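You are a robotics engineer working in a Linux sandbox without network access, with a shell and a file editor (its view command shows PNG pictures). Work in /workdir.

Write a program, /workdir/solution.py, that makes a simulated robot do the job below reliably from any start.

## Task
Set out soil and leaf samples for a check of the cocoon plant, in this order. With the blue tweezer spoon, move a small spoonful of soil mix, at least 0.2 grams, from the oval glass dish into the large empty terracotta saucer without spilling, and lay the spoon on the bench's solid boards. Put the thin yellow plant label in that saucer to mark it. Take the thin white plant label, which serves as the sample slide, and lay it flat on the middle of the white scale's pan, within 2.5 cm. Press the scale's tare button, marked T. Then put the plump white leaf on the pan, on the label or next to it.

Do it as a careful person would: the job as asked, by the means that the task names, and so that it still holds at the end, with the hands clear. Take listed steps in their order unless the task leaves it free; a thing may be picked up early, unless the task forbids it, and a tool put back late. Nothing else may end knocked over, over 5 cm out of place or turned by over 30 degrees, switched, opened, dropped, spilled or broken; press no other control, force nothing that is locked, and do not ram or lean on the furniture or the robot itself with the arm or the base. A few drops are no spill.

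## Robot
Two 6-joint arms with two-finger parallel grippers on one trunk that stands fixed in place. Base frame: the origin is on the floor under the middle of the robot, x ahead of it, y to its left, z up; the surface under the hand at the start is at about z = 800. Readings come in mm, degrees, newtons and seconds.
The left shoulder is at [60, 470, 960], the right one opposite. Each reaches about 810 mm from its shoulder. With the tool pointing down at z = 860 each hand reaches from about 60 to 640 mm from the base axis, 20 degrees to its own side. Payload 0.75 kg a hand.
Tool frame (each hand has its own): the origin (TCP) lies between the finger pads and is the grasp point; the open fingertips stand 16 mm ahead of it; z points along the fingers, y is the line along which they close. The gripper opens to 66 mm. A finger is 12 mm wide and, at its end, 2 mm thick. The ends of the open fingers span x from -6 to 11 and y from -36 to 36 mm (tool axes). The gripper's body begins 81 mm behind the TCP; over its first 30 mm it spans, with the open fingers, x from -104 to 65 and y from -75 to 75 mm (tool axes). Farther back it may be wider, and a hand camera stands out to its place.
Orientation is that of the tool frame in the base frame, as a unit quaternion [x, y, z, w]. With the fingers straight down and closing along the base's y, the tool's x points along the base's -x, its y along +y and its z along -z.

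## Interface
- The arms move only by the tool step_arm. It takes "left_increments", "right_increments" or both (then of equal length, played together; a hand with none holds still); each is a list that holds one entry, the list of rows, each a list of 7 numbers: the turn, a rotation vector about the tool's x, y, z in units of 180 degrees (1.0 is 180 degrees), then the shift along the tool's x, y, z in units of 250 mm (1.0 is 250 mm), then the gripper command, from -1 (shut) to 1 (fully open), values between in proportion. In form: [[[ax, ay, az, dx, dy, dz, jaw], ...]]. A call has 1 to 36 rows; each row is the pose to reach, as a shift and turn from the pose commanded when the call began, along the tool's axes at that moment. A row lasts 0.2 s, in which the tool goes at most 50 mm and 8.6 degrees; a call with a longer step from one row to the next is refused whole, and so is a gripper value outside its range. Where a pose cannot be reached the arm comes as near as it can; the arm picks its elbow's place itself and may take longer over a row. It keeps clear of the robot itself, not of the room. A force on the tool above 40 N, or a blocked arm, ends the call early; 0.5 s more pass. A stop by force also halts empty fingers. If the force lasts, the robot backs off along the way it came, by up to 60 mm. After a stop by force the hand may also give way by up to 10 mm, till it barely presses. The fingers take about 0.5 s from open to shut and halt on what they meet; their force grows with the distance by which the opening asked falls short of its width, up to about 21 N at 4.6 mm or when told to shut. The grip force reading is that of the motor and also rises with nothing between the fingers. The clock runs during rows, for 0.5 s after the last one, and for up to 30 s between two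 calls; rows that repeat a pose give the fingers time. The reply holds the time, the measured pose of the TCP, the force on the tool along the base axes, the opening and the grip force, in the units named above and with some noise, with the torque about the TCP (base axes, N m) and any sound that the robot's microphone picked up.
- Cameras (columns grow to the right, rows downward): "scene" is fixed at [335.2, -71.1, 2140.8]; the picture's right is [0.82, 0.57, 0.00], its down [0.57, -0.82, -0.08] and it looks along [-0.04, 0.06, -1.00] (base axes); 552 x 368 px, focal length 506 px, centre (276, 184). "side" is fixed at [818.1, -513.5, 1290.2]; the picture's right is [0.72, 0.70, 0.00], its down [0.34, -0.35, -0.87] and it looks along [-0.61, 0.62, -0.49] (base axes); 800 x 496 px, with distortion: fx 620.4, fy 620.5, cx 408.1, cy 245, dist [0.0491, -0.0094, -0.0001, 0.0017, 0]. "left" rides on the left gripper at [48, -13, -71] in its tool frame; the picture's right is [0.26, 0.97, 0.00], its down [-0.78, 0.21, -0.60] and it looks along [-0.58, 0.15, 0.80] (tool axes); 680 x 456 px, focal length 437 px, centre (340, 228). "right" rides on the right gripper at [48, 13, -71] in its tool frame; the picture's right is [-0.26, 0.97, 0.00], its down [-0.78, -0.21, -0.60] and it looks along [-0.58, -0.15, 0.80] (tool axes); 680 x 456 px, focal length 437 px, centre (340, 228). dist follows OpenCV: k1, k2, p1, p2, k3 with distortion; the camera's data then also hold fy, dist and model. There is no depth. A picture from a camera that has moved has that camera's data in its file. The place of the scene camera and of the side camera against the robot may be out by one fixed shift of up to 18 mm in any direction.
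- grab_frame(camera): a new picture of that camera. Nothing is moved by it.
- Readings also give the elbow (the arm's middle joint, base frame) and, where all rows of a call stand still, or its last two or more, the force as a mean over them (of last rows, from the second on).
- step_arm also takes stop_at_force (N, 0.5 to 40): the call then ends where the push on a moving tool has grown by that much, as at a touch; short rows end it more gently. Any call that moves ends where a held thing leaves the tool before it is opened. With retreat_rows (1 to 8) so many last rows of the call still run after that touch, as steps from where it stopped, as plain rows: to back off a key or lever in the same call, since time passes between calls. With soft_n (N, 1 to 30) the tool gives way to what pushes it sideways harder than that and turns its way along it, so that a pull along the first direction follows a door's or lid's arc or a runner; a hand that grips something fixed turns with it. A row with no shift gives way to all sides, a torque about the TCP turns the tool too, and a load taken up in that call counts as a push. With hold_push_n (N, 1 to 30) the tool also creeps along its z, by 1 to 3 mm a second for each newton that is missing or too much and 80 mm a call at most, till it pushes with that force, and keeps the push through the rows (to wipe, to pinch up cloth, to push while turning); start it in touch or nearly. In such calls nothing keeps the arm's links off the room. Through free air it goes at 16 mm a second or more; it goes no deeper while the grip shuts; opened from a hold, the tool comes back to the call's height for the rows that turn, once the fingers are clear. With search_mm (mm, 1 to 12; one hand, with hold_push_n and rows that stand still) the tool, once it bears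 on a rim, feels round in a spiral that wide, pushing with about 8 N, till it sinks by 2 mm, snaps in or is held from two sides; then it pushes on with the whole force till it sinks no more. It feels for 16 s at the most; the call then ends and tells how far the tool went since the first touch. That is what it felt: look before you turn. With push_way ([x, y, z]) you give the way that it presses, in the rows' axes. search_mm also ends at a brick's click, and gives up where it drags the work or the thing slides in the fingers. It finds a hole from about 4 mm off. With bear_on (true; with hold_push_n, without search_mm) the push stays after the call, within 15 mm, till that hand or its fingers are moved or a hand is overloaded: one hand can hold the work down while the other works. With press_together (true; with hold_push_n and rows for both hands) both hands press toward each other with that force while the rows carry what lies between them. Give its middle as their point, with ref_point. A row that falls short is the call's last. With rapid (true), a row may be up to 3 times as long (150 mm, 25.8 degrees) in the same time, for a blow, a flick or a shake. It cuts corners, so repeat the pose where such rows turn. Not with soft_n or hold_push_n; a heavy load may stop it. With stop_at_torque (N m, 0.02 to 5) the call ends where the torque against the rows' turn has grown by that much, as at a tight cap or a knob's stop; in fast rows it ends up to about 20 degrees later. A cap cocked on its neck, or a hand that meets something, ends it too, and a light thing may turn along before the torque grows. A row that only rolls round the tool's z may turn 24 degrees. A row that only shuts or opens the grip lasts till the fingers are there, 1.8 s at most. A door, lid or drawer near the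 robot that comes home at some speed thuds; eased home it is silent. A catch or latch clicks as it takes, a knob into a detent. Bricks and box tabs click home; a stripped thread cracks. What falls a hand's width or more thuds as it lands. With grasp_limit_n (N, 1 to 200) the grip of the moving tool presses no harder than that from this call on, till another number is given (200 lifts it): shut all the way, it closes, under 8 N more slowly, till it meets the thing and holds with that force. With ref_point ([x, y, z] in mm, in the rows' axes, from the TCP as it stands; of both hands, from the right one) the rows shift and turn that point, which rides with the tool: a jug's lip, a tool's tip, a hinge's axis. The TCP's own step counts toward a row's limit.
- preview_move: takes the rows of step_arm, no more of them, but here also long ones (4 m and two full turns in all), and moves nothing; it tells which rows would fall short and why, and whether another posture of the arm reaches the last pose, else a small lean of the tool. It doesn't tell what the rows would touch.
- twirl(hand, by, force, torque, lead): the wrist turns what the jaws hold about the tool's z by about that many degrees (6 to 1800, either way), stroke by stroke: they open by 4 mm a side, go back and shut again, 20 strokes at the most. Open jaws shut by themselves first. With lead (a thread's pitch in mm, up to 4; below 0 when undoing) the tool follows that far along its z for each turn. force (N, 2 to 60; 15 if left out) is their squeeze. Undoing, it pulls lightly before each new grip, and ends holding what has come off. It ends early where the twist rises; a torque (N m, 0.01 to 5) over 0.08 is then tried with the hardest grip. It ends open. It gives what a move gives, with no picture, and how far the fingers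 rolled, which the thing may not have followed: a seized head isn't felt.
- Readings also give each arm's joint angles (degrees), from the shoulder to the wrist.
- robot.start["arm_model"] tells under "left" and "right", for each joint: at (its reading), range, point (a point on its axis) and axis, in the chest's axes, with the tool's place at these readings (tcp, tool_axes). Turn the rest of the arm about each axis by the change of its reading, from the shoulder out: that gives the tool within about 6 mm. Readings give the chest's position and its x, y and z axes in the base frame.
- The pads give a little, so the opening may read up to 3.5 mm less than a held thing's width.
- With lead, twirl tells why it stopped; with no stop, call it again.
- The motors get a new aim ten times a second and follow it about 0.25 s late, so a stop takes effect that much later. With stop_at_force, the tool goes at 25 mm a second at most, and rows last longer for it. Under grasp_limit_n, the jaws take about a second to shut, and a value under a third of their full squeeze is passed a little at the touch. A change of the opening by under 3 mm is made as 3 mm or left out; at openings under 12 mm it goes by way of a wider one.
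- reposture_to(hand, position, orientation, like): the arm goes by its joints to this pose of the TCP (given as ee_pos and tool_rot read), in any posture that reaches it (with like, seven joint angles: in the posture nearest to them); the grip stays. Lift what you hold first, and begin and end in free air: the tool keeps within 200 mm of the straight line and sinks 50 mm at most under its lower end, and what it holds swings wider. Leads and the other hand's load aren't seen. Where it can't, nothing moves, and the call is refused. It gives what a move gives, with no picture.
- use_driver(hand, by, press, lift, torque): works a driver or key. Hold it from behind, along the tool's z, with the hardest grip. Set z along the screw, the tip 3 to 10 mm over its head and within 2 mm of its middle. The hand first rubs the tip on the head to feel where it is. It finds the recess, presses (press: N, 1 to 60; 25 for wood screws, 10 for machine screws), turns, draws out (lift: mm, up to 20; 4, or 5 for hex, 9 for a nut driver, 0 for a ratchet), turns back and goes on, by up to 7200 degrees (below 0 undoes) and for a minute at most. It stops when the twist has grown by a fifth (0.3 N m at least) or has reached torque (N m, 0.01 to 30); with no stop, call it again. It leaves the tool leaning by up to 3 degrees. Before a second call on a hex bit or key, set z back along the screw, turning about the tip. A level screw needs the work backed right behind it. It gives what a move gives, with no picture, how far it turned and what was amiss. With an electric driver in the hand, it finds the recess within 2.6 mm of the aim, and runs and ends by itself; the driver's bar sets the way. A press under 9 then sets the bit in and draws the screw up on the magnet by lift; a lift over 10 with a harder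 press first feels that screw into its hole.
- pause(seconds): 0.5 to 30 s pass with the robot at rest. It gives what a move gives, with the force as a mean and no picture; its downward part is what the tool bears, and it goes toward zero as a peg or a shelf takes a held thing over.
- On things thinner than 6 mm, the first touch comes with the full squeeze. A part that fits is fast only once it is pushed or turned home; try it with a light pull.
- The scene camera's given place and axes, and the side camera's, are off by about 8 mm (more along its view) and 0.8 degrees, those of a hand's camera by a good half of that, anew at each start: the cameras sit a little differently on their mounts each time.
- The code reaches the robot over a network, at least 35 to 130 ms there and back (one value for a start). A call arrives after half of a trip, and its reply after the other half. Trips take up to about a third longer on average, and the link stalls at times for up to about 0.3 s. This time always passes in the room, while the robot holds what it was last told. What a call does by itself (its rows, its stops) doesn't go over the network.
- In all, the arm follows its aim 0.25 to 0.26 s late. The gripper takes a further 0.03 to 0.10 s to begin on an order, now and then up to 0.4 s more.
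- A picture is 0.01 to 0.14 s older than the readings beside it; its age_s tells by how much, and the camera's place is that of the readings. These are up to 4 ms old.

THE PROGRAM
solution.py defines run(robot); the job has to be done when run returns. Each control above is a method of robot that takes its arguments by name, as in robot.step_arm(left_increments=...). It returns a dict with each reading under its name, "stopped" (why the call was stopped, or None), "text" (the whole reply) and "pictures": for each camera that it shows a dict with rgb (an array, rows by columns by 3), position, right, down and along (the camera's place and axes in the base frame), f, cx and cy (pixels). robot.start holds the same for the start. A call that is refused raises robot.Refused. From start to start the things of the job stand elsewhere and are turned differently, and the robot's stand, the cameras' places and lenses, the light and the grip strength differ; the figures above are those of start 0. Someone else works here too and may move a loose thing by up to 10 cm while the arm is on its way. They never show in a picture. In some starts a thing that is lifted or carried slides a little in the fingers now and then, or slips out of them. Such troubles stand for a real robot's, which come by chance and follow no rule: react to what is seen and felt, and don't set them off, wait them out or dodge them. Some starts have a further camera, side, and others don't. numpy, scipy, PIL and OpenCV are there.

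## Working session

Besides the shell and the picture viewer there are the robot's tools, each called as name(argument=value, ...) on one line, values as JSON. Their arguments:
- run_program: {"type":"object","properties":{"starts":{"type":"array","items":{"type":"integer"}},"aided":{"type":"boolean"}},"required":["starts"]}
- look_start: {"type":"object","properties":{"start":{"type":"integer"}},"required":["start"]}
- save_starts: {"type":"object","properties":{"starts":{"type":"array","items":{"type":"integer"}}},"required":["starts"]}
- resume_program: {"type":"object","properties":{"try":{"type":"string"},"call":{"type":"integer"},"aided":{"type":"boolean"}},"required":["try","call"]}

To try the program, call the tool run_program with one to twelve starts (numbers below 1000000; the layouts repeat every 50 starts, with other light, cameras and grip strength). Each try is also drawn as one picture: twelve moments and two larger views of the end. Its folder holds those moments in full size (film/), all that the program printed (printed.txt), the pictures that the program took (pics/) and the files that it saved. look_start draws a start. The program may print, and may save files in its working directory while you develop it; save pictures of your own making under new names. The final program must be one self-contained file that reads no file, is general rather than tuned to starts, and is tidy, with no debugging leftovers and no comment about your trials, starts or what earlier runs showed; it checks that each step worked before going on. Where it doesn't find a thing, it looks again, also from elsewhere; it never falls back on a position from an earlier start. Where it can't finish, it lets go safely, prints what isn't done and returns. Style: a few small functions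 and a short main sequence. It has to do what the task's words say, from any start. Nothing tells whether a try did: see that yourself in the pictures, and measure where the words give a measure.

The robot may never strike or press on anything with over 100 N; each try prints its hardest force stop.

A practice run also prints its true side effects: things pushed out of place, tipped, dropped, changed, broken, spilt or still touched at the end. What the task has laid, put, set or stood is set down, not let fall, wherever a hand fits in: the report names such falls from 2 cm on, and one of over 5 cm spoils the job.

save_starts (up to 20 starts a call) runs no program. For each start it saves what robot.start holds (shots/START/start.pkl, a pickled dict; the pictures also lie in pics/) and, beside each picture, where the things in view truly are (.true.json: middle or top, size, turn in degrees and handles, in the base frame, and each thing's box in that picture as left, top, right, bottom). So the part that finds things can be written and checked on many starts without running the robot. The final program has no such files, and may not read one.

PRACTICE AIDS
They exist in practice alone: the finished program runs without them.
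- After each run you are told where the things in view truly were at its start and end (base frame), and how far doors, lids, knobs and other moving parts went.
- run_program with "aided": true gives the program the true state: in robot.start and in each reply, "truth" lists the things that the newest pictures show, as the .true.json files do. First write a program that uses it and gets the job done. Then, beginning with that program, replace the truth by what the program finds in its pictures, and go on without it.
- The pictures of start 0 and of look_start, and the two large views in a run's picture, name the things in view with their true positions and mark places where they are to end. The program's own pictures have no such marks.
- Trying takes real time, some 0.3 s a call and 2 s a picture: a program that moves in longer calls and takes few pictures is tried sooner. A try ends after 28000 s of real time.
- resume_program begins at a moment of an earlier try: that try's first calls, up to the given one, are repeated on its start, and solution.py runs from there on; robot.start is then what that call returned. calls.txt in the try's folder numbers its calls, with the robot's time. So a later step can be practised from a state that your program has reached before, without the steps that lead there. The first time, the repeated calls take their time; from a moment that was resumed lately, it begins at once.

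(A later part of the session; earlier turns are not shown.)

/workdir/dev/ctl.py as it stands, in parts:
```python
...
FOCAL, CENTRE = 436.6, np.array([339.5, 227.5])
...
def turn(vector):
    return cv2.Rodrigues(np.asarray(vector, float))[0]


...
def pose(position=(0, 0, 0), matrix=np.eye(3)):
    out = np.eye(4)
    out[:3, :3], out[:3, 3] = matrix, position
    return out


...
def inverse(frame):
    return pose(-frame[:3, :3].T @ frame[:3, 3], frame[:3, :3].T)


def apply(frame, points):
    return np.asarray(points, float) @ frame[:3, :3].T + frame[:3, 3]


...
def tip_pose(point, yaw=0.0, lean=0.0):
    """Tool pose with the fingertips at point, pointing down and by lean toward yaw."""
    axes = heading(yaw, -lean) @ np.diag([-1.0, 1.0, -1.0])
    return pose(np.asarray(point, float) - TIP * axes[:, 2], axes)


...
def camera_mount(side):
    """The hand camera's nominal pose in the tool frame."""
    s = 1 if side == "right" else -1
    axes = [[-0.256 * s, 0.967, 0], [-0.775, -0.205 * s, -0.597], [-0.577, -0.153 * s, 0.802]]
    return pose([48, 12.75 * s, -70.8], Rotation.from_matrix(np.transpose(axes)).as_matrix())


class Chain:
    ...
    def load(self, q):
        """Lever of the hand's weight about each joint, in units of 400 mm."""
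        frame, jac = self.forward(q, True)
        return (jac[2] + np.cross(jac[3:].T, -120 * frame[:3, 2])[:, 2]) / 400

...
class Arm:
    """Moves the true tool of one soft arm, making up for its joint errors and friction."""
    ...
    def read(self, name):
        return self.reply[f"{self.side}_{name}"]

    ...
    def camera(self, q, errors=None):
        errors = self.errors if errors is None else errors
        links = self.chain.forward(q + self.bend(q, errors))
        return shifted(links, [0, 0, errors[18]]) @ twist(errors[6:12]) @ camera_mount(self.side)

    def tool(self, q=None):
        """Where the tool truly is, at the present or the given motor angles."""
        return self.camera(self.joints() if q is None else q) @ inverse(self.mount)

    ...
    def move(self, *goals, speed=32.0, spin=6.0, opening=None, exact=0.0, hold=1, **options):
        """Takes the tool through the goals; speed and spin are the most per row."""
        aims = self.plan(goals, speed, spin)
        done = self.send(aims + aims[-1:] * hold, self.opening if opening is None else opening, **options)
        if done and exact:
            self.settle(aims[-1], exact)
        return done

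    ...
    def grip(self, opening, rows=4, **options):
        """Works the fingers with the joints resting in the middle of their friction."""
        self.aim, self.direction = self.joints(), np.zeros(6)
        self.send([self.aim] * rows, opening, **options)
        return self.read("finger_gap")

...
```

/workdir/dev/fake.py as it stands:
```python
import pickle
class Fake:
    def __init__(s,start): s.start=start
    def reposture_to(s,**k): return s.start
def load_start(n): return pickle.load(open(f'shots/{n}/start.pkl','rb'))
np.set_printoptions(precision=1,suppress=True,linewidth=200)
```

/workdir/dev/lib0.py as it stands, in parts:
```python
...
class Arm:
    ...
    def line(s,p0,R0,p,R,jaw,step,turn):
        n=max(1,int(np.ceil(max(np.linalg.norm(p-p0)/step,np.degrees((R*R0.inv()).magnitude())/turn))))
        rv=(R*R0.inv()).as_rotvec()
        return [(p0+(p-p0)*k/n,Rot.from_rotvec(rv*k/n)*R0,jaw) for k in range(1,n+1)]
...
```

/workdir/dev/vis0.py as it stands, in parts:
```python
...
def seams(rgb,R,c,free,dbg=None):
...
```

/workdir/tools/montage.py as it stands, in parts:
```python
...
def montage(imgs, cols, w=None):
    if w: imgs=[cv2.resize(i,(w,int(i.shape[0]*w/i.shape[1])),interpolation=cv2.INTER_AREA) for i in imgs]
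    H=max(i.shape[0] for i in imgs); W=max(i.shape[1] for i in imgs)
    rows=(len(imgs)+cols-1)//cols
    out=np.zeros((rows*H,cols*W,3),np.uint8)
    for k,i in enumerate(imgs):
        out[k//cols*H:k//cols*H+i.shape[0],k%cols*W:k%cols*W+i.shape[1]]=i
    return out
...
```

View /workdir/view/a.png

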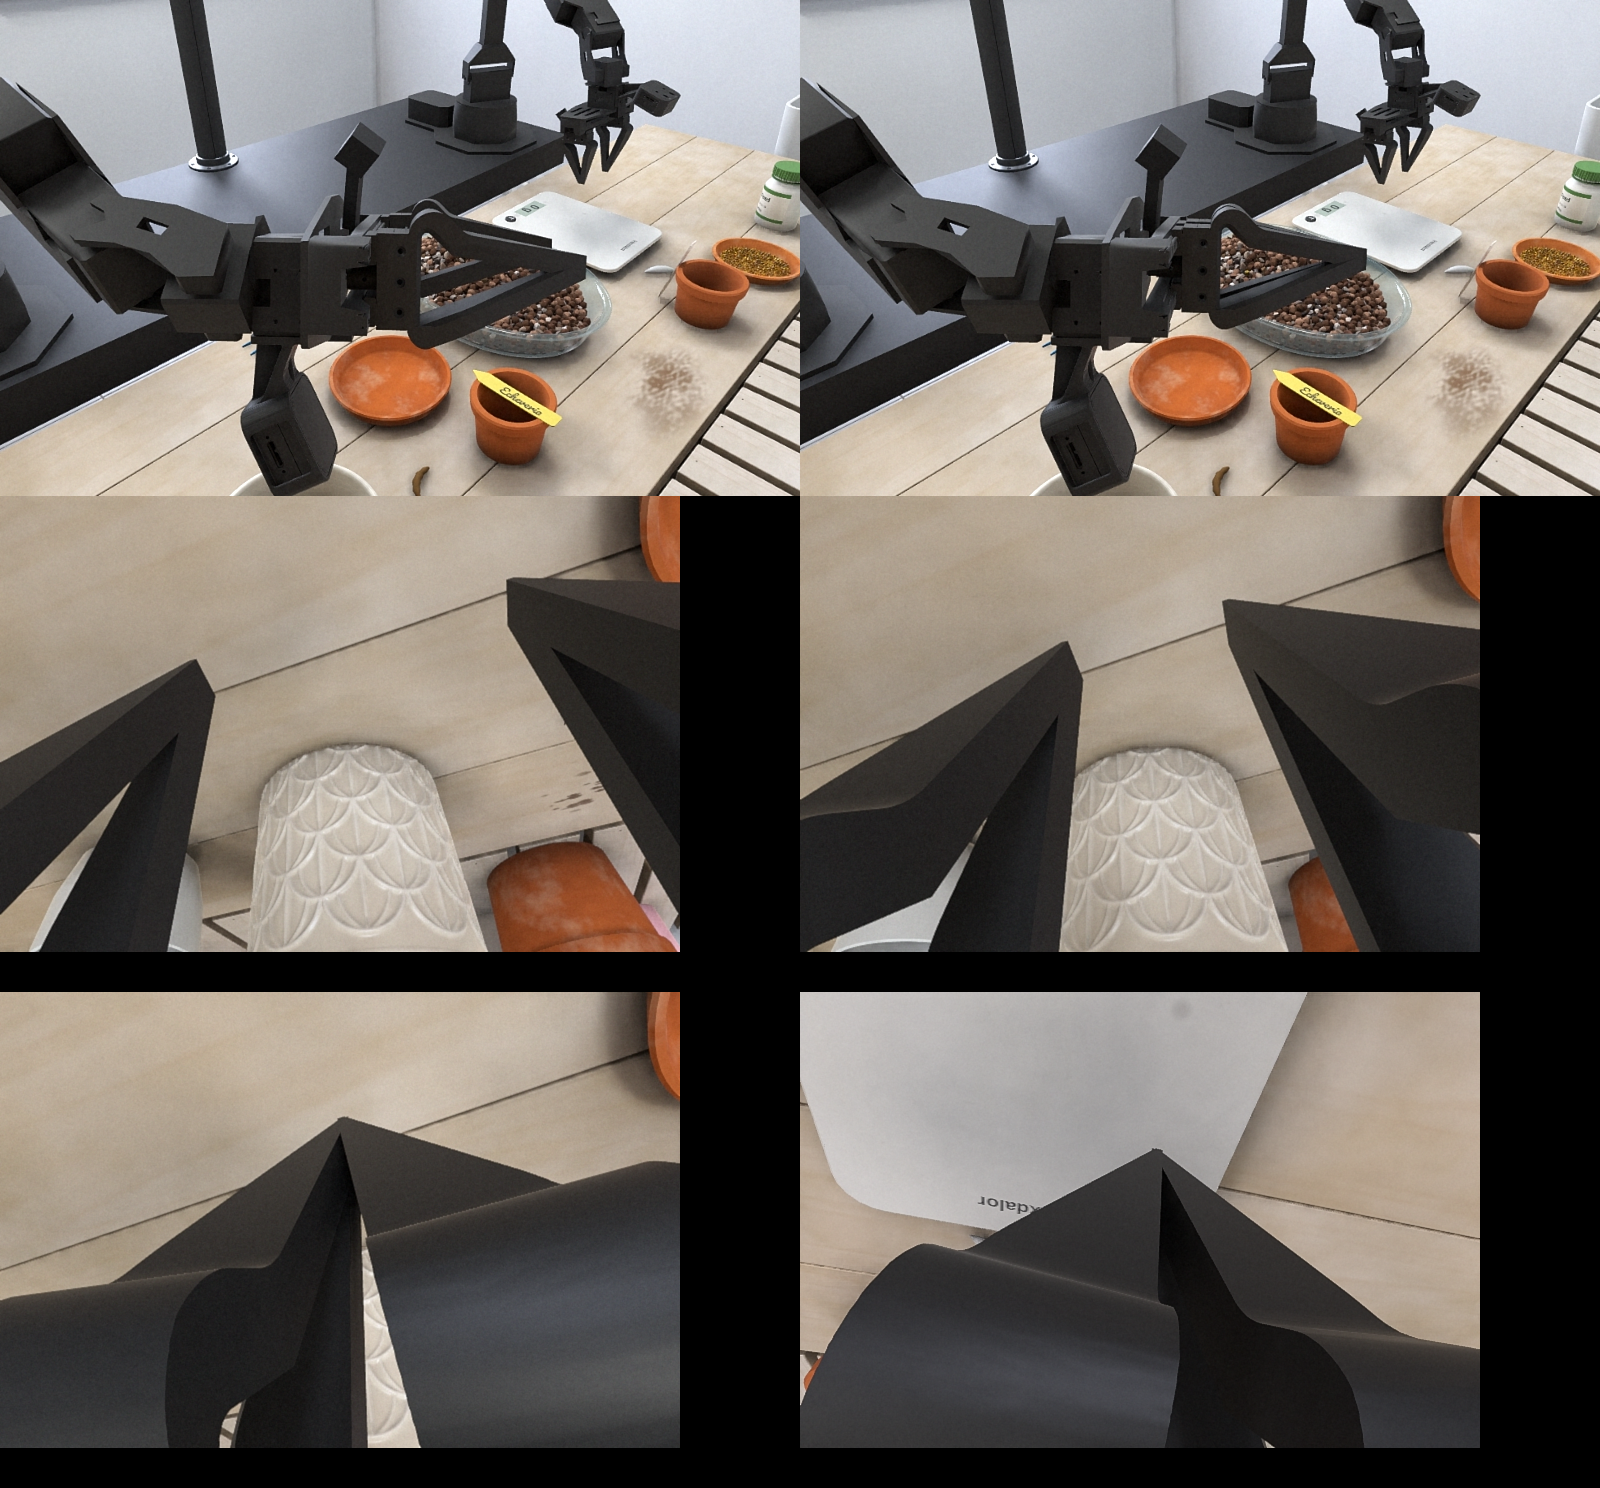

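```bash
cd /workdir && cat > dev/fin1.py <<'E'
exec(open('dev/ctl.py').read())
import pickle,glob
np.set_printoptions(precision=2,suppress=True,linewidth=200)
o=pickle.load(open('runs/010_start0/fing.pkl','rb'))
def contour(g,thr):
    up=cv2.resize(g,None,fx=4,fy=4,interpolation=cv2.INTER_LINEAR)<thr
    cs,_=cv2.findContours(up.astype(np.uint8),cv2.RETR_EXTERNAL,cv2.CHAIN_APPROX_NONE)
    return np.concatenate([(c[:,0]-1.5)/4 for c in cs if len(c)>1500])
def proj(C,X):
    Y=apply(inverse(C),X); return Y[:,:2]/Y[:,2:]*FOCAL+CENTRE
def model(S,g,s):
    x0,x1,y0,t,xa,xb,ya,yb=S
    return np.array([[x,s*(g/2+y),16] for x in(x0,x1) for y in(y0,y0+t)]+[[x,s*(g/2+y),-24] for x in(xa,xb) for y in(ya,yb)])
S0=np.array([-6,6,0,1.5,-14,20,2,15.])
data=[];cams=[]
for side in('right','left'):
    cams.append(side)
    for a,b,g,p in o:
        if a==side and g>28: data.append((len(cams)-1,g,contour(cv2.GaussianBlur(p['rgb'].astype(np.float32).mean(2),(0,0),.5),105)))
for f in sorted(glob.glob('runs/009_start*/survey.pkl'))[1:]:
    st,L,G=pickle.load(open(f,'rb'))
    for side in('right','left'):
        m=np.sort([l['pic']['rgb'].mean(2) for l in L if l['side']==side],0)[-3].astype(np.float32)
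        cams.append(side); data.append((len(cams)-1,66,contour(m,(np.percentile(m,60)+np.percentile(m,15))/2)))
def cam(i,v): 
    C=camera_mount(cams[i]); return pose(C[:3,3]+v[3:],C[:3,:3]@turn(np.radians(v[:3])))
def sd(P,pts):
    h=P[cv2.convexHull(P.astype(np.float32),returnPoints=False)[:,0]]; e=np.roll(h,-1,0)-h; n=np.c_[e[:,1],-e[:,0]]/np.linalg.norm(e,axis=1)[:,None]
    return ((pts[:,None]-h)*n).sum(2).max(1)
N=len(cams); x=np.r_[S0,np.zeros(6*N)]
for rad,sc in((40,10),(12,3),(5,1),(3,.5)):
    sel=[]
    for i,g,pts in data:
        for s in(1,-1):
            P=proj(cam(i,x[8+6*i:14+6*i]),model(x[:8],g,s)); d=np.linalg.norm(pts-P[:4].mean(0),axis=1)
            k=(np.abs(sd(P,pts))<rad)&(d<(110 if rad<20 else 70)); sel.append((i,g,s,pts[k][::8]))
    def f(x):
        V=x[8:].reshape(N,6)
        return np.concatenate([sd(proj(cam(i,V[i]),model(x[:8],g,s)),p)*.3 for i,g,s,p in sel]+[(V/[.4,.4,.4,4,4,4]).ravel()*.3,[(x[0]+x[1])*3]])
    r=least_squares(f,x,loss='soft_l1',f_scale=sc*.3,max_nfev=15); x=r.x; print(x[:8],np.median(np.abs(r.fun))/.3)
V=x[8:].reshape(N,6); print(V); print(V.mean(0),V.std(0))
E
time python3 dev/fin1.py
```

```text
[ -4.47   4.5   -0.79   2.33 -21.02  -1.23   4.67  54.68] 1.0125973635270875
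[ -4.88   4.9   -0.1    1.69 -19.79  12.18   4.48  21.99] 0.2951083097905727
[ -4.98   4.99   0.06   1.6  -19.34  12.55   4.15  20.76] 0.1628281775028775
[ -4.99   4.99   0.12   1.58 -18.94  12.85   3.91  19.89] 0.12856122159495967
[[  0.78   0.77   0.62  -7.5   -5.32   0.27]
 [  0.24  -0.13  -0.2   -1.89  -1.74   2.44]
 [  0.2    0.01   0.02  -0.41   3.54 -10.37]
 [ -0.19   0.3   -0.09  -4.97   0.83   7.43]
 [ -0.27  -0.08   0.42  -8.73  -0.88   6.87]
 [ -0.4    0.35   0.01  -6.59   1.83   0.47]
 [ -0.23  -0.03   0.53  -1.67  -0.55   3.52]
 [  0.08   0.11  -0.18   0.42   1.64  -4.86]
 [ -0.09  -0.03  -0.15  -8.42  -0.17   4.5 ]
 [  0.09   0.04  -0.05   1.62  -4.3   -6.46]
 [  0.07  -0.34  -0.11  -4.67  -2.96   6.09]
 [  0.62   0.1    0.03  -5.26  -0.34   1.68]
 [  0.21  -0.23   0.45  -5.32   0.51  -5.4 ]
 [ -0.09   0.11   0.37   6.28  -1.98  -0.26]
 [ -0.08  -0.02   0.25   2.59   2.8   -5.86]
 [ -0.11   0.35   0.09  -8.81   2.99  11.11]
 [ -0.35  -0.75   0.49  -5.43   1.18   2.48]
 [ -0.31   0.03   0.08  -4.64  -7.24   0.94]
 [ -0.4    0.12   0.05  -5.7    3.11  -7.58]
 [ -0.57  -0.13   0.09  -7.83  -2.1    7.98]]
[-0.04  0.03  0.14 -3.85 -0.46  0.75] [0.33 0.29 0.25 4.07 2.86 5.74]
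real	0m58.725s
user	1m6.497s
sys	0m0.281s
```

```bash
cd /workdir && cat > dev/e6.py <<'E'
import pickle
def run(robot):
    R=Arm(robot,'right'); L=Arm(robot,'left'); out=[]
    p=robot.start['pictures']['side']; c=np.array(p['position']); a=np.array(p['along']); r=np.array(p['right']); d=np.array(p['down'])
    R.move(tip_pose([480,-330,1080],45,30))
    for name,yaw,lean in(('x',135,-25),('x',-45,25),('x',135,0)):
        G=tip_pose(c+330*a+40*d,yaw,lean)
        try: R.move(G)
        except Unfinished as e: print(e); continue
        for o in (66,0):
            g=R.grip(o,rows=5); out.append((name,R.tool(),g,robot.grab_frame(camera='side')['pictures']['side']))
    pickle.dump(out,open('fing.pkl','wb'))
E
cat dev/ctl.py dev/e6.py > solution.py
```

```text
(no output)
```

run_program(starts=[0], aided=true)

```text
start 0: the program ran to its end; ended at 5 s after 3 calls; force stops 0; side effects: label doesn't lie flat; picture: runs/011_start0/film.png
truly, at the start (base frame, mm): tweezer spoon middle [270.0, -167.0, 805.0], turned 85.0 degrees; oval glass dish middle [410.0, 45.0, 826.0], turned 0.0 degrees; pot saucer middle [430.0, -160.0, 810.0], turned -90.0 degrees; potting bench top [460.0, 0.0, 800.0], turned -90.0 degrees; plant label middle [570.0, -130.0, 861.0], turned 0.0 degrees; plant label middle [576.0, 220.0, 848.0], turned 0.0 degrees; kitchen scale pan top [408.0, 290.0, 818.0], turned -90.0 degrees; kitchen scale tare button middle [304.0, 235.0, 819.0], slid to -0.0 (shut 0.0, open 2.0); cocoon plant leaf middle [535.0, 279.0, 805.0], turned -129.0 degrees; sprung prong of the tweezer spoon middle [261.0, -194.0, 805.0], turned to -0.0 degrees (shut 0.0, open 15.0); kitchen scale middle [390.0, 290.0, 809.0], turned -90.0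 degrees; little terracotta pot middle [570.0, -130.0, 830.0], turned -90.0 degrees; shrivelled leaf middle [543.0, -232.0, 803.0], turned -55.0 degrees; tool drawer middle [416.0, 0.0, 705.0], slid to 0.0 (shut 0.0, open 320.0); little terracotta pot middle [620.0, 220.0, 830.0], turned -90.0 degrees; cream glazed pot middle [575.0, -385.0, 858.0], turned -90.0 degrees
truly, at the end (base frame, mm): tweezer spoon middle [270.0, -167.0, 805.0], turned 85.0 degrees; oval glass dish middle [410.0, 45.0, 826.0], turned 0.0 degrees; pot saucer middle [430.0, -160.0, 810.0], turned -90.0 degrees; potting bench top [460.0, 0.0, 800.0], turned -90.0 degrees; plant label middle [570.0, -130.0, 861.0], turned 0.0 degrees; plant label middle [576.0, 220.0, 848.0], turned 0.0 degrees; kitchen scale pan top [408.0, 290.0, 818.0], turned -90.0 degrees; kitchen scale tare button middle [304.0, 235.0, 819.0], slid to -0.0 (shut 0.0, open 2.0); cocoon plant leaf middle [535.0, 279.0, 805.0], turned -129.0 degrees; cream glazed pot middle [575.0, -385.0, 858.0], turned -90.0 degrees; kitchen scale middle [390.0, 290.0, 809.0], turned -90.0 degrees; shrivelled leaf middle [543.0, -232.0, 803.0], turned -55.0 degrees; little terracotta pot middle [570.0, -130.0, 830.0], turned -90.0 degrees; little terracotta pot middle [620.0, 220.0, 830.0], turned -90.0 degrees; large terracotta pot middle [758.0, -261.0, 849.0], turned -90.0 degrees; sprung prong of the tweezer spoon middle [261.0, -194.0, 805.0], turned to -0.0 degrees (shut 0.0, open 15.0)
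truly, parts that move: kitchen scale tare button slides from 0 (shut) to 2 (open) mm: -0 at the start, -0 to -0 on the way, -0 at the end; sprung prong of the tweezer spoon turns from 0 (shut) to 15 (open) degrees: -0 at the start, -0 to -0 on the way, -0 at the end; tool drawer slides from 0 (shut) to 320 (open) mm: 0 at the start, 0 to 0 on the way, 0 at the end
the right hand cannot reach [ 627. -317. 1107.]
the right hand cannot reach [ 627. -317. 1107.]
the right hand cannot reach [ 632. -322. 1109.]
```

```bash
cd /workdir && python3 -c "
import pickle,cv2,sys,numpy as np
sys.path.insert(0,'tools'); from montage import montage
o=pickle.load(open('runs/011_start0/fing.pkl','rb'))
cv2.imwrite('view/a.png',montage([x[3]['rgb'][...,::-1] for x in o],2))
"
```

```text
Traceback (most recent call last):
  File "<string>", line 5, in <module>
    cv2.imwrite('view/a.png',montage([x[3]['rgb'][...,::-1] for x in o],2))
                             ~~~~~~~^^^^^^^^^^^^^^^^^^^^^^^^^^^^^^^^^^^^^^
  File "/workdir/tools/montage.py", line 4, in montage
    H=max(i.shape[0] for i in imgs); W=max(i.shape[1] for i in imgs)
ValueError: max() iterable argument is empty
```

View /workdir/view/a.png

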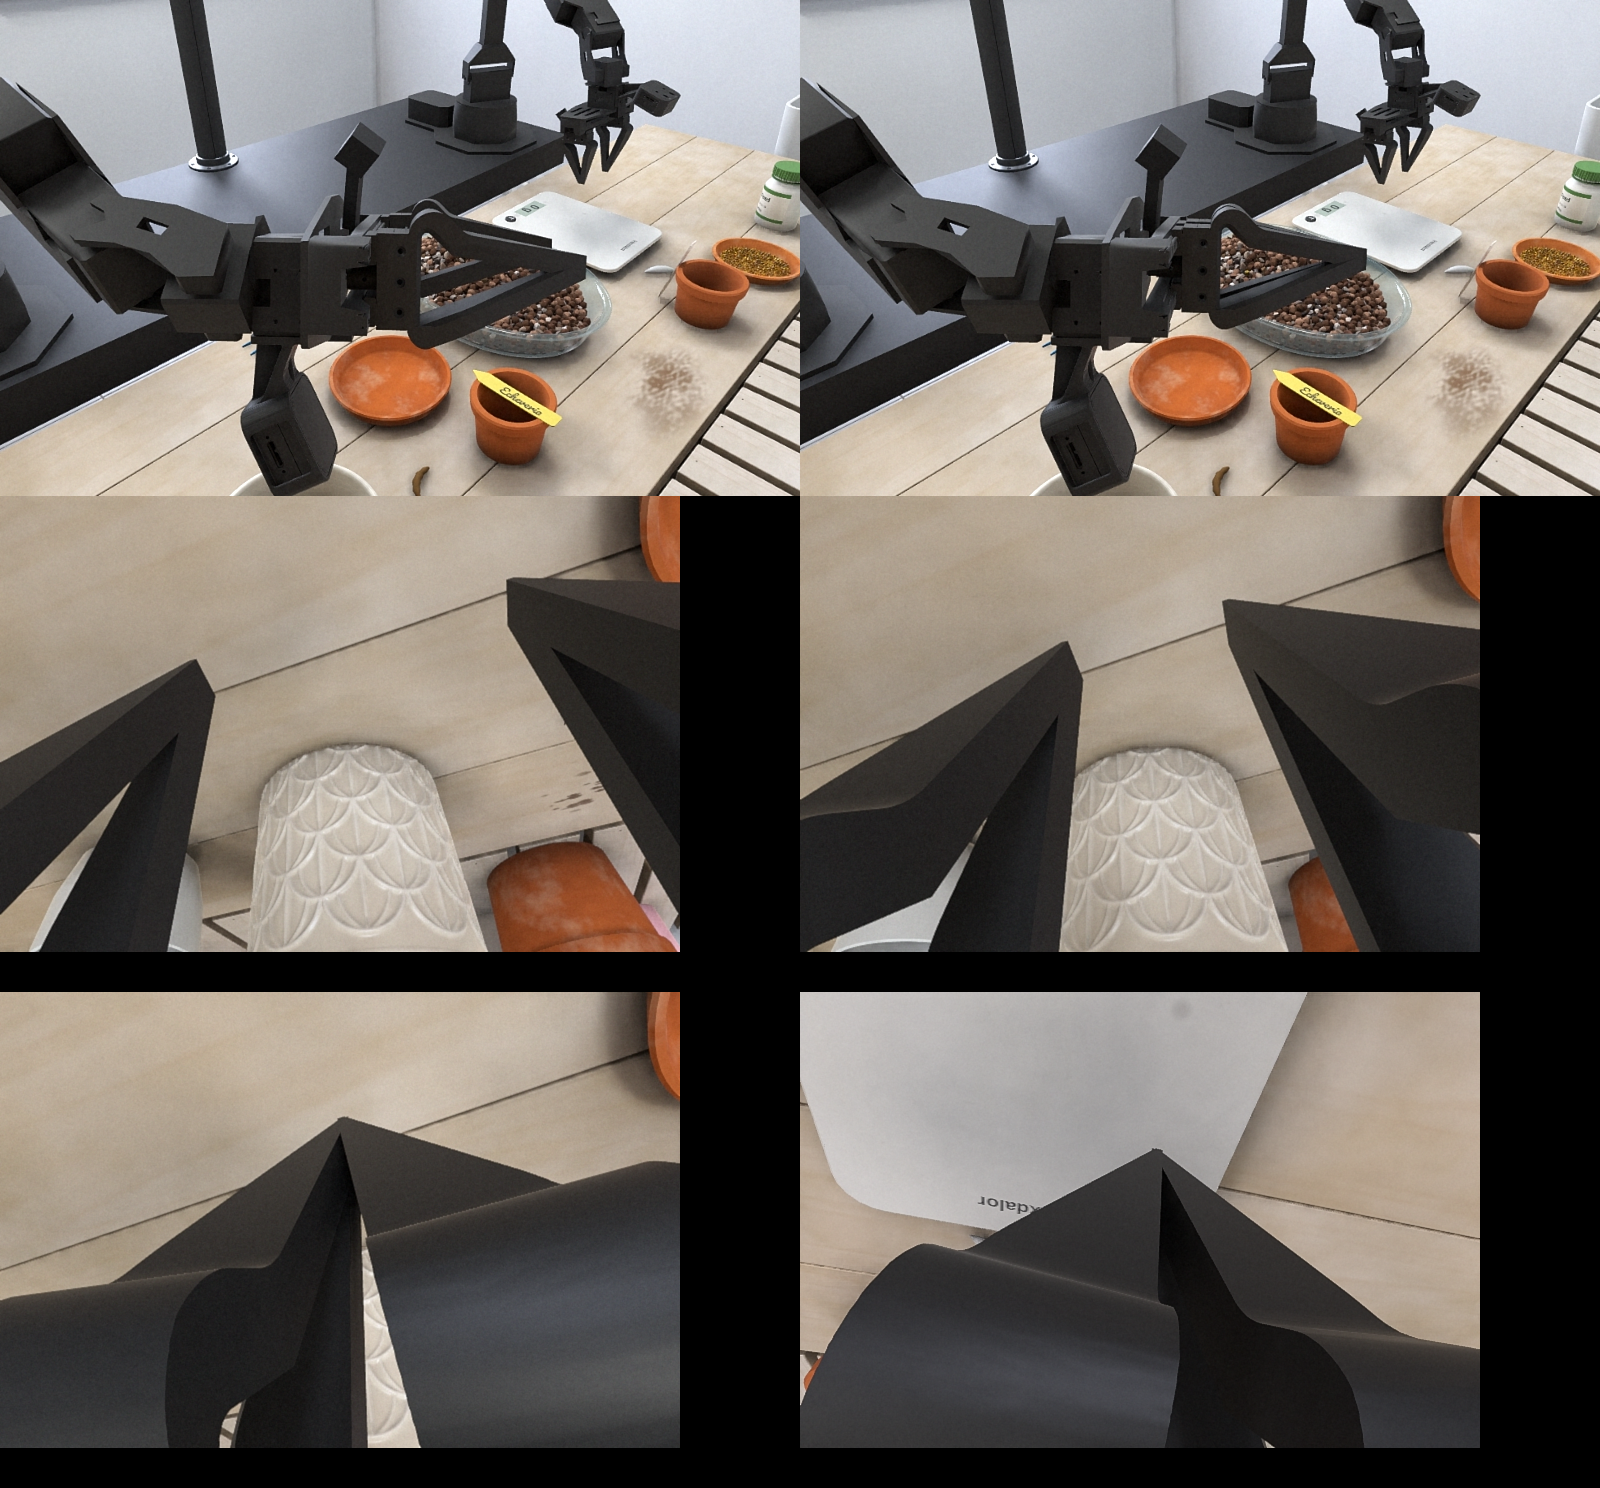

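```bash
cd /workdir && cat > /tmp/t.py <<'E'
exec(open('dev/ctl.py').read()); exec(open('dev/fake.py').read())
import sys; sys.path.insert(0,'tools'); from montage import montage
ims=[]
for n in range(50):
    s=load_start(n)
    if 'side' not in s['pictures']: continue
    p=s['pictures']['side']; C=pose(p['position'],np.c_[p['right'],p['down'],p['along']])
    T=pose(s['right_ee_pos'],Rotation.from_quat(s['right_tool_rot']).as_matrix())
    v=T[:3,3]-C[:3,3]; a=abs(v@T[:3,0])/np.linalg.norm(v)
    pr=lambda X:(lambda Y:Y[:,:2]/Y[:,2:]*p['f']+[p['cx'],p['cy']])(apply(inverse(C)@T,X))
    c=pr(np.array([[0,0,-30.]]))[0].astype(int)
    if a<.75 or c.min()<100: continue
    im=cv2.resize(p['rgb'][c[1]-100:c[1]+100,c[0]-100:c[0]+100,::-1],None,fx=3,fy=3,interpolation=cv2.INTER_CUBIC); im=(255*(im/255.)**.6).astype(np.uint8)
    for sg in(1,-1):
        X=np.array([[x,sg*y,16] for x in(-2,8) for y in(33,34.7)]+[[x,sg*y,-24] for x in(-16,16) for y in(37,53)])
        cv2.polylines(im,[cv2.convexHull(((pr(X)-c+100)*3).astype(np.int32))],True,(0,255,0),1)
    ims.append(im); print(n,a)
cv2.imwrite('view/a.png',montage(ims[:3],3))
E
python3 /tmp/t.py
```

```text
42 0.773535829316067
```

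View /workdir/view/a.png

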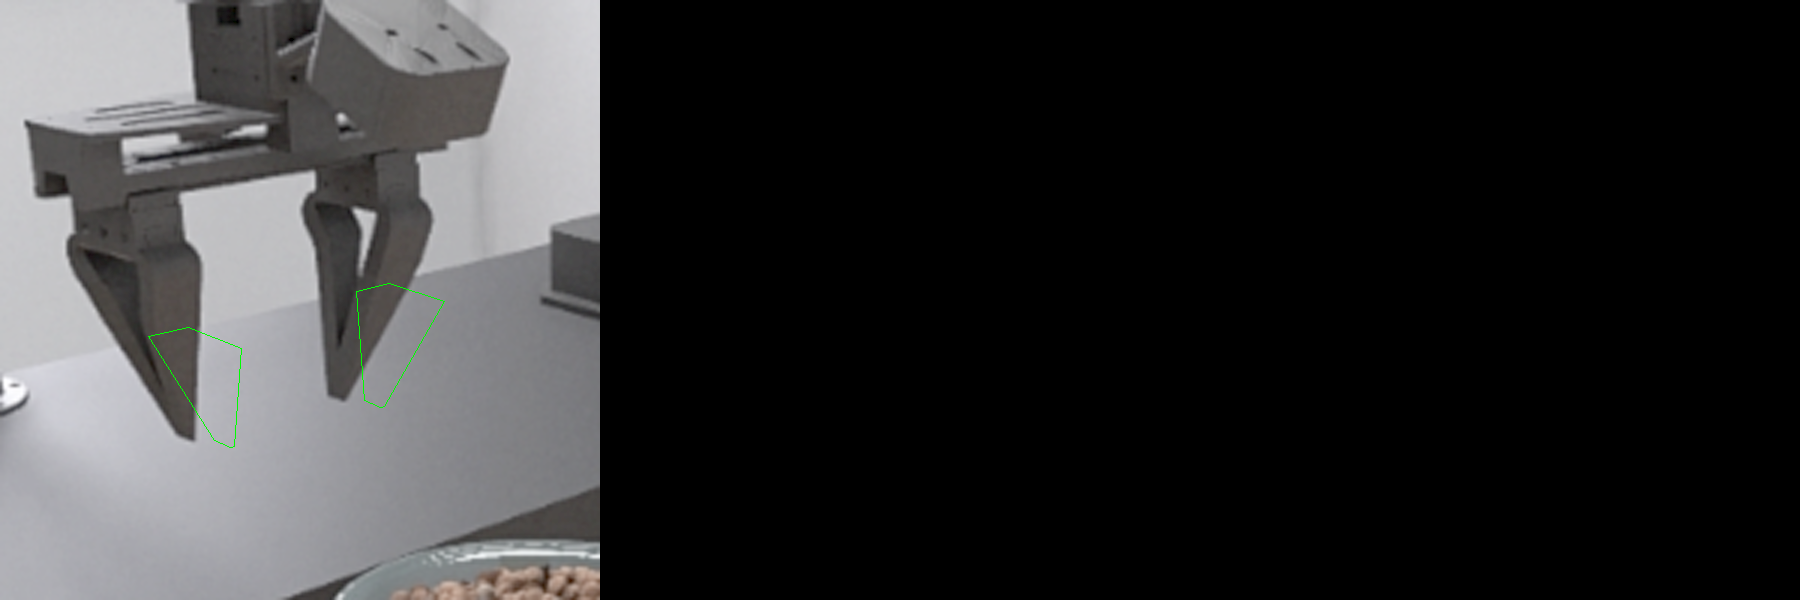

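```bash
cd /workdir
cat > /tmp/t.py <<'E'
exec(open('dev/ctl.py').read()); exec(open('dev/fake.py').read()); exec(open('dev/vis0.py').read())
import glob
np.set_printoptions(precision=2)
# wood colour beside the seams, picture by picture
for f in sorted(glob.glob('runs/009_start*/survey.pkl')):
    st,L,G=pickle.load(open(f,'rb'))
    for side in('right','left'):
        A=Arm(Fake(st),side); rows=[]
        for l in L:
            if l['side']!=side: continue
            rgb=l['pic']['rgb']; C=A.camera(l['q']); free=rgb.max(2)>80
            s=seams(rgb,C[:3,:3],C[:3,3],free); m=cv2.medianBlur(rgb,15)
            if s:
                p=np.concatenate([e for e,n in s]).astype(int).clip(0,[679,455]); c=np.median(m[p[:,1],p[:,0]],0); rows.append([len(s),c[1],np.log(c[0]/c[1]),np.log(c[2]/c[1])])
        r=np.array(rows); print(f[14:-11],side[0],r[:,0].astype(int),r[:,1].astype(int),r[:,2:].mean(0),r[:,2:].std(0))
E
python3 /tmp/t.py
```

```text
0 r [3 3 4 2 3 3 3 1 1 3] [166 164 161 103 126 171 176 162 129 173] [ 0.15 -0.14] [0.09 0.04]
0 l [3 4 3 3 2 3 2 3 2 2] [201 191 116 156 148 175 167 162 181 140] [ 0.11 -0.13] [0.04 0.04]
113 r [3 3 5 2 4 2 3 2 1 3] [147 155 141  92 172 168 183 133 150 166] [ 0.15 -0.16] [0.12 0.11]
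113 l [3 3 2 3 1 1 3 2 2 3] [157 149 148 136 151 163 132 141 125 138] [ 0.09 -0.1 ] [0.02 0.02]
125 r [2 4 4 3 2 1 1 1 2 2] [173 172 139 177 179 126 138 192 166 150] [ 0.11 -0.17] [0.03 0.03]
125 l [2 3 3 1 1 1 2 1 1 1] [120 139 151 162 112 192 183 173 172 124] [ 0.08 -0.15] [0.03 0.03]
130 r [1 2 1 1 1 1 1 1] [180 186 196 200 119 117 175 172] [ 0.02 -0.05] [0.07 0.04]
130 l [4 3 2 1 1 3 1 1 3] [172 173 126 163 140 184 123 171 189] [ 0.11 -0.13] [0.09 0.07]
16 r [4 2 3 3 4 1 4 4 3 3] [175 123 156 183 185 190 183 190 178 191] [ 0.12 -0.11] [0.05 0.03]
16 l [3 3 2 2 2 1 2 2 2 3] [194 207 201 204 165 192 194 181 205 193] [ 0.03 -0.06] [0.01 0.02]
245 r [4 4 3 3 3 2 5 3 2 3] [168 176 151 161 130 182 172 151 164 160] [ 0.14 -0.12] [0.07 0.05]
245 l [4 5 4 4 3 3 3 3 3 3] [157 173 174 177 180 170 178 169 173 147] [ 0.06 -0.14] [0.01 0.02]
321 r [4 4 4 3 3 2 4 2 3 3] [102 139 144 161 179 196 165 181 176 184] [ 0.09 -0.12] [0.04 0.05]
321 l [4 2 2 2 2 1 3 2 3 2] [190 199 143 192 147 159 176 194 167 172] [ 0.03 -0.11] [0.02 0.03]
6 r [2 3 3 2 2 1 1 2 1] [210 219 171 193 212 204 114 169 177] [ 0.11 -0.12] [0.04 0.02]
6 l [4 3 3 2 1 2 3 2 2 3] [166 183 164 188 138 184 173 177 159 179] [ 0.07 -0.12] [0.02 0.01]
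8 r [3 2 3 3 2 3 2 2 1] [209 184 192 186 203 202 132 206 185] [ 0.1  -0.11] [0.02 0.01]
8 l [1 2 1 3 1 1 1 1 3 1] [182 198 168 194 155  96 159 199 213 163] [ 0.09 -0.12] [0.01 0.01]
9 r [3 3 5 2 2 1 2 1 1 2] [141 158 139 132 150  95 181 160 140 169] [ 0.14 -0.17] [0.05 0.05]
9 l [5 5 5 5 2 3 3 3 3 3] [167 192 147 178 154 177 166 150 177 176] [ 0.1  -0.14] [0.02 0.02]
```

```bash
cd /workdir && cat > /tmp/t.py <<'E'
exec(open('dev/ctl.py').read()); exec(open('dev/fake.py').read()); exec(open('dev/vis0.py').read())
import glob,sys
sys.path.insert(0,'tools'); from montage import montage
ims=[]
for f in sorted(glob.glob('runs/009_start*/survey.pkl')):
    st,L,G=pickle.load(open(f,'rb'))
    for side in('right','left'):
        H=0
        for l in L:
            if l['side']!=side: continue
            s=cv2.GaussianBlur(l['pic']['rgb'].astype(np.float32),(0,0),1.5)[::2,::2].reshape(-1,3); s=s[s.max(1)>110]+1
            H=H+np.histogram2d(np.log(s[:,2]/s[:,1]),np.log(s[:,0]/s[:,1]),bins=150,range=[[-.35,.15],[-.15,.35]])[0]
        im=cv2.applyColorMap((255*(H/H.max())**.4).astype(np.uint8),cv2.COLORMAP_JET); im=cv2.resize(im,None,fx=2,fy=2)
        cv2.line(im,(90,0),(90,300),(255,255,255));cv2.line(im,(0,210),(300,210),(255,255,255)); cv2.putText(im,f[14:-11]+side[0],(200,280),0,.7,(255,255,255),2); ims.append(im)
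st,L,G=pickle.load(open('runs/009_start130/survey.pkl','rb'))
m=montage(ims,7); r=np.hstack([L[k]['pic']['rgb'][...,::-1] for k in(0,1,3)]); r=cv2.copyMakeBorder(r,0,0,0,m.shape[1]-r.shape[1],0)
cv2.imwrite('view/a.png',np.vstack([m,r]))
E
python3 /tmp/t.py
```

```text
(no output)
```

View /workdir/view/a.png

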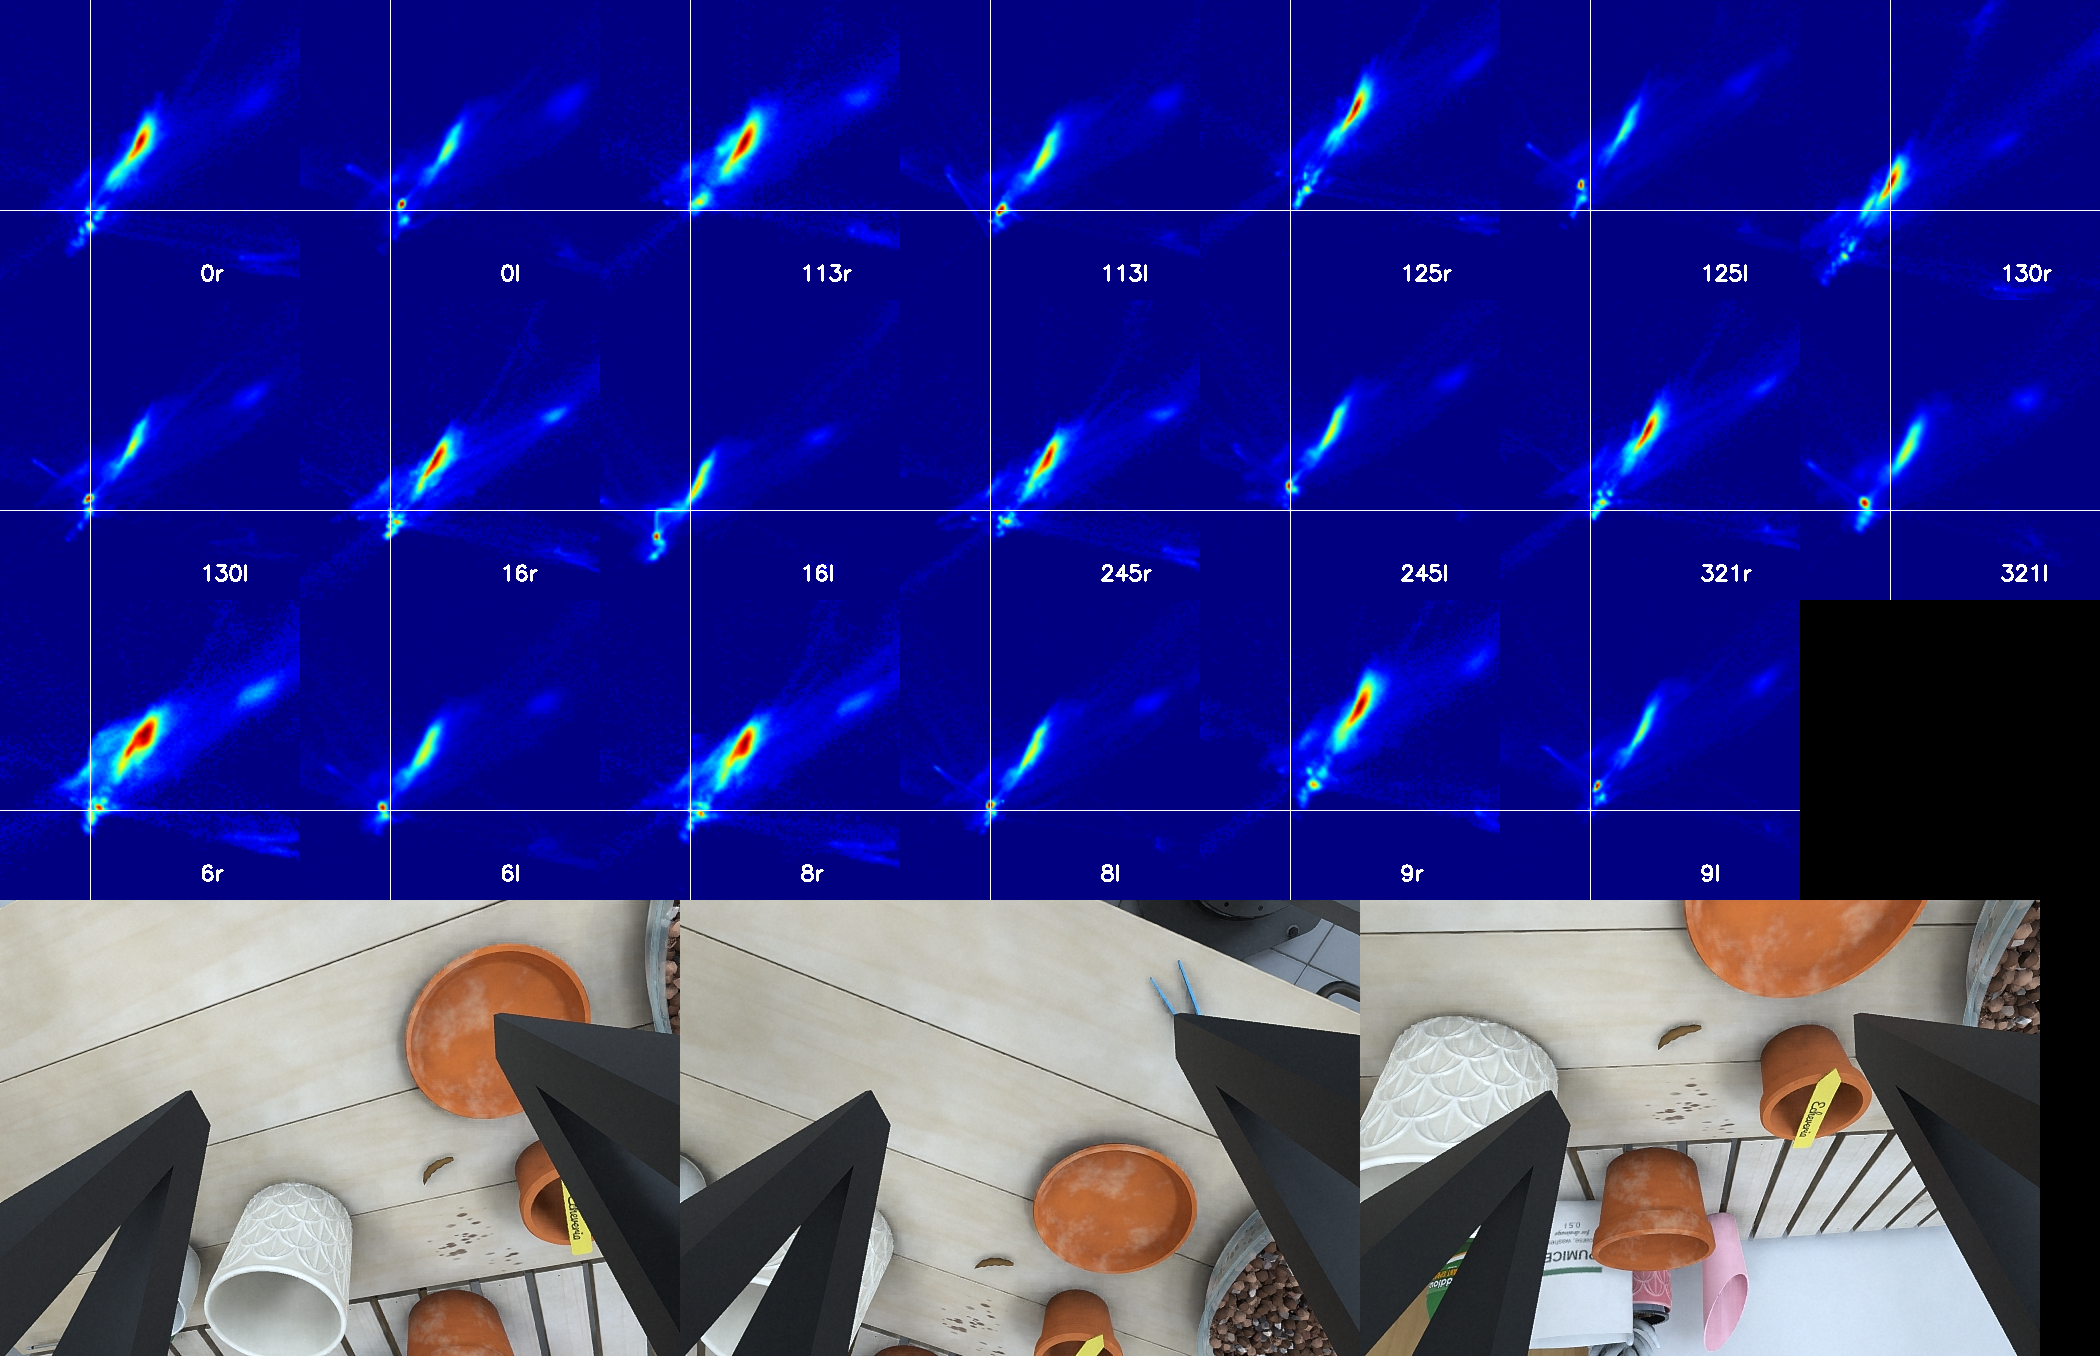

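```bash
cd /workdir && cat > /tmp/t.py <<'E'
exec(open('dev/ctl.py').read()); exec(open('dev/fake.py').read()); exec(open('dev/vis0.py').read())
import glob,sys
sys.path.insert(0,'tools'); from montage import montage
ims=[]
np.set_printoptions(precision=2)
for f in sorted(glob.glob('runs/009_start*/survey.pkl')):
    st,L,G=pickle.load(open(f,'rb'))
    S=[cv2.GaussianBlur(l['pic']['rgb'].astype(np.float32),(0,0),1.)+3 for l in L[10:]]
    s=np.concatenate([x[:230:4,::4].reshape(-1,3) for x in S]); w=np.log(s[:,0]/s[:,2]); k=(s.min(1)>100)&(np.abs(w-.15)<.3); s,w=s[k],w[k]
    lo,hi=np.percentile(w,[60,85]); wood=np.median(s[(w>lo)&(w<hi)],0); print(f[14:-11],wood,np.percentile(w,[5,15,30,45,60,72,85]))
    for k in (3,8):
        b=S[k]/wood; w=np.log(b[...,2]/b[...,0])
        im=cv2.applyColorMap(np.clip(w*255/.3+40,0,255).astype(np.uint8),cv2.COLORMAP_JET); im[S[k].max(2)<80]=0
        im[S[k].max(2)>253]//=2
        im=np.ascontiguousarray(im[:330,130:600]); cv2.putText(im,f[14:-11],(5,25),0,.8,(255,255,255),2); ims.append(im)
cv2.imwrite('view/a.png',montage(ims,5,400))
E
python3 /tmp/t.py
```

```text
0 [196.5  178.45 161.5 ] [0.02 0.03 0.03 0.06 0.18 0.2  0.21]
113 [166.25 151.66 138.31] [0.01 0.01 0.02 0.13 0.16 0.18 0.2 ]
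125 [209.07 197.53 173.58] [0.   0.02 0.03 0.03 0.17 0.19 0.21]
130 [191.7  178.33 160.21] [-0.    0.01  0.02  0.05  0.16  0.18  0.2 ]
16 [205.06 201.54 191.29] [-0.11 -0.1  -0.03  0.03  0.05  0.07  0.09]
245 [202.03 187.64 162.97] [0.03 0.04 0.15 0.18 0.2  0.21 0.23]
321 [189.28 183.2  164.99] [-0.06 -0.03 -0.03  0.09  0.12  0.13  0.15]
6 [191.01 179.06 160.55] [-0.01 -0.01  0.12  0.14  0.16  0.17  0.19]
8 [194.87 180.78 162.76] [0.   0.01 0.03 0.14 0.16 0.18 0.2 ]
9 [203.49 186.19 162.45] [0.04 0.05 0.06 0.17 0.21 0.22 0.24]
```

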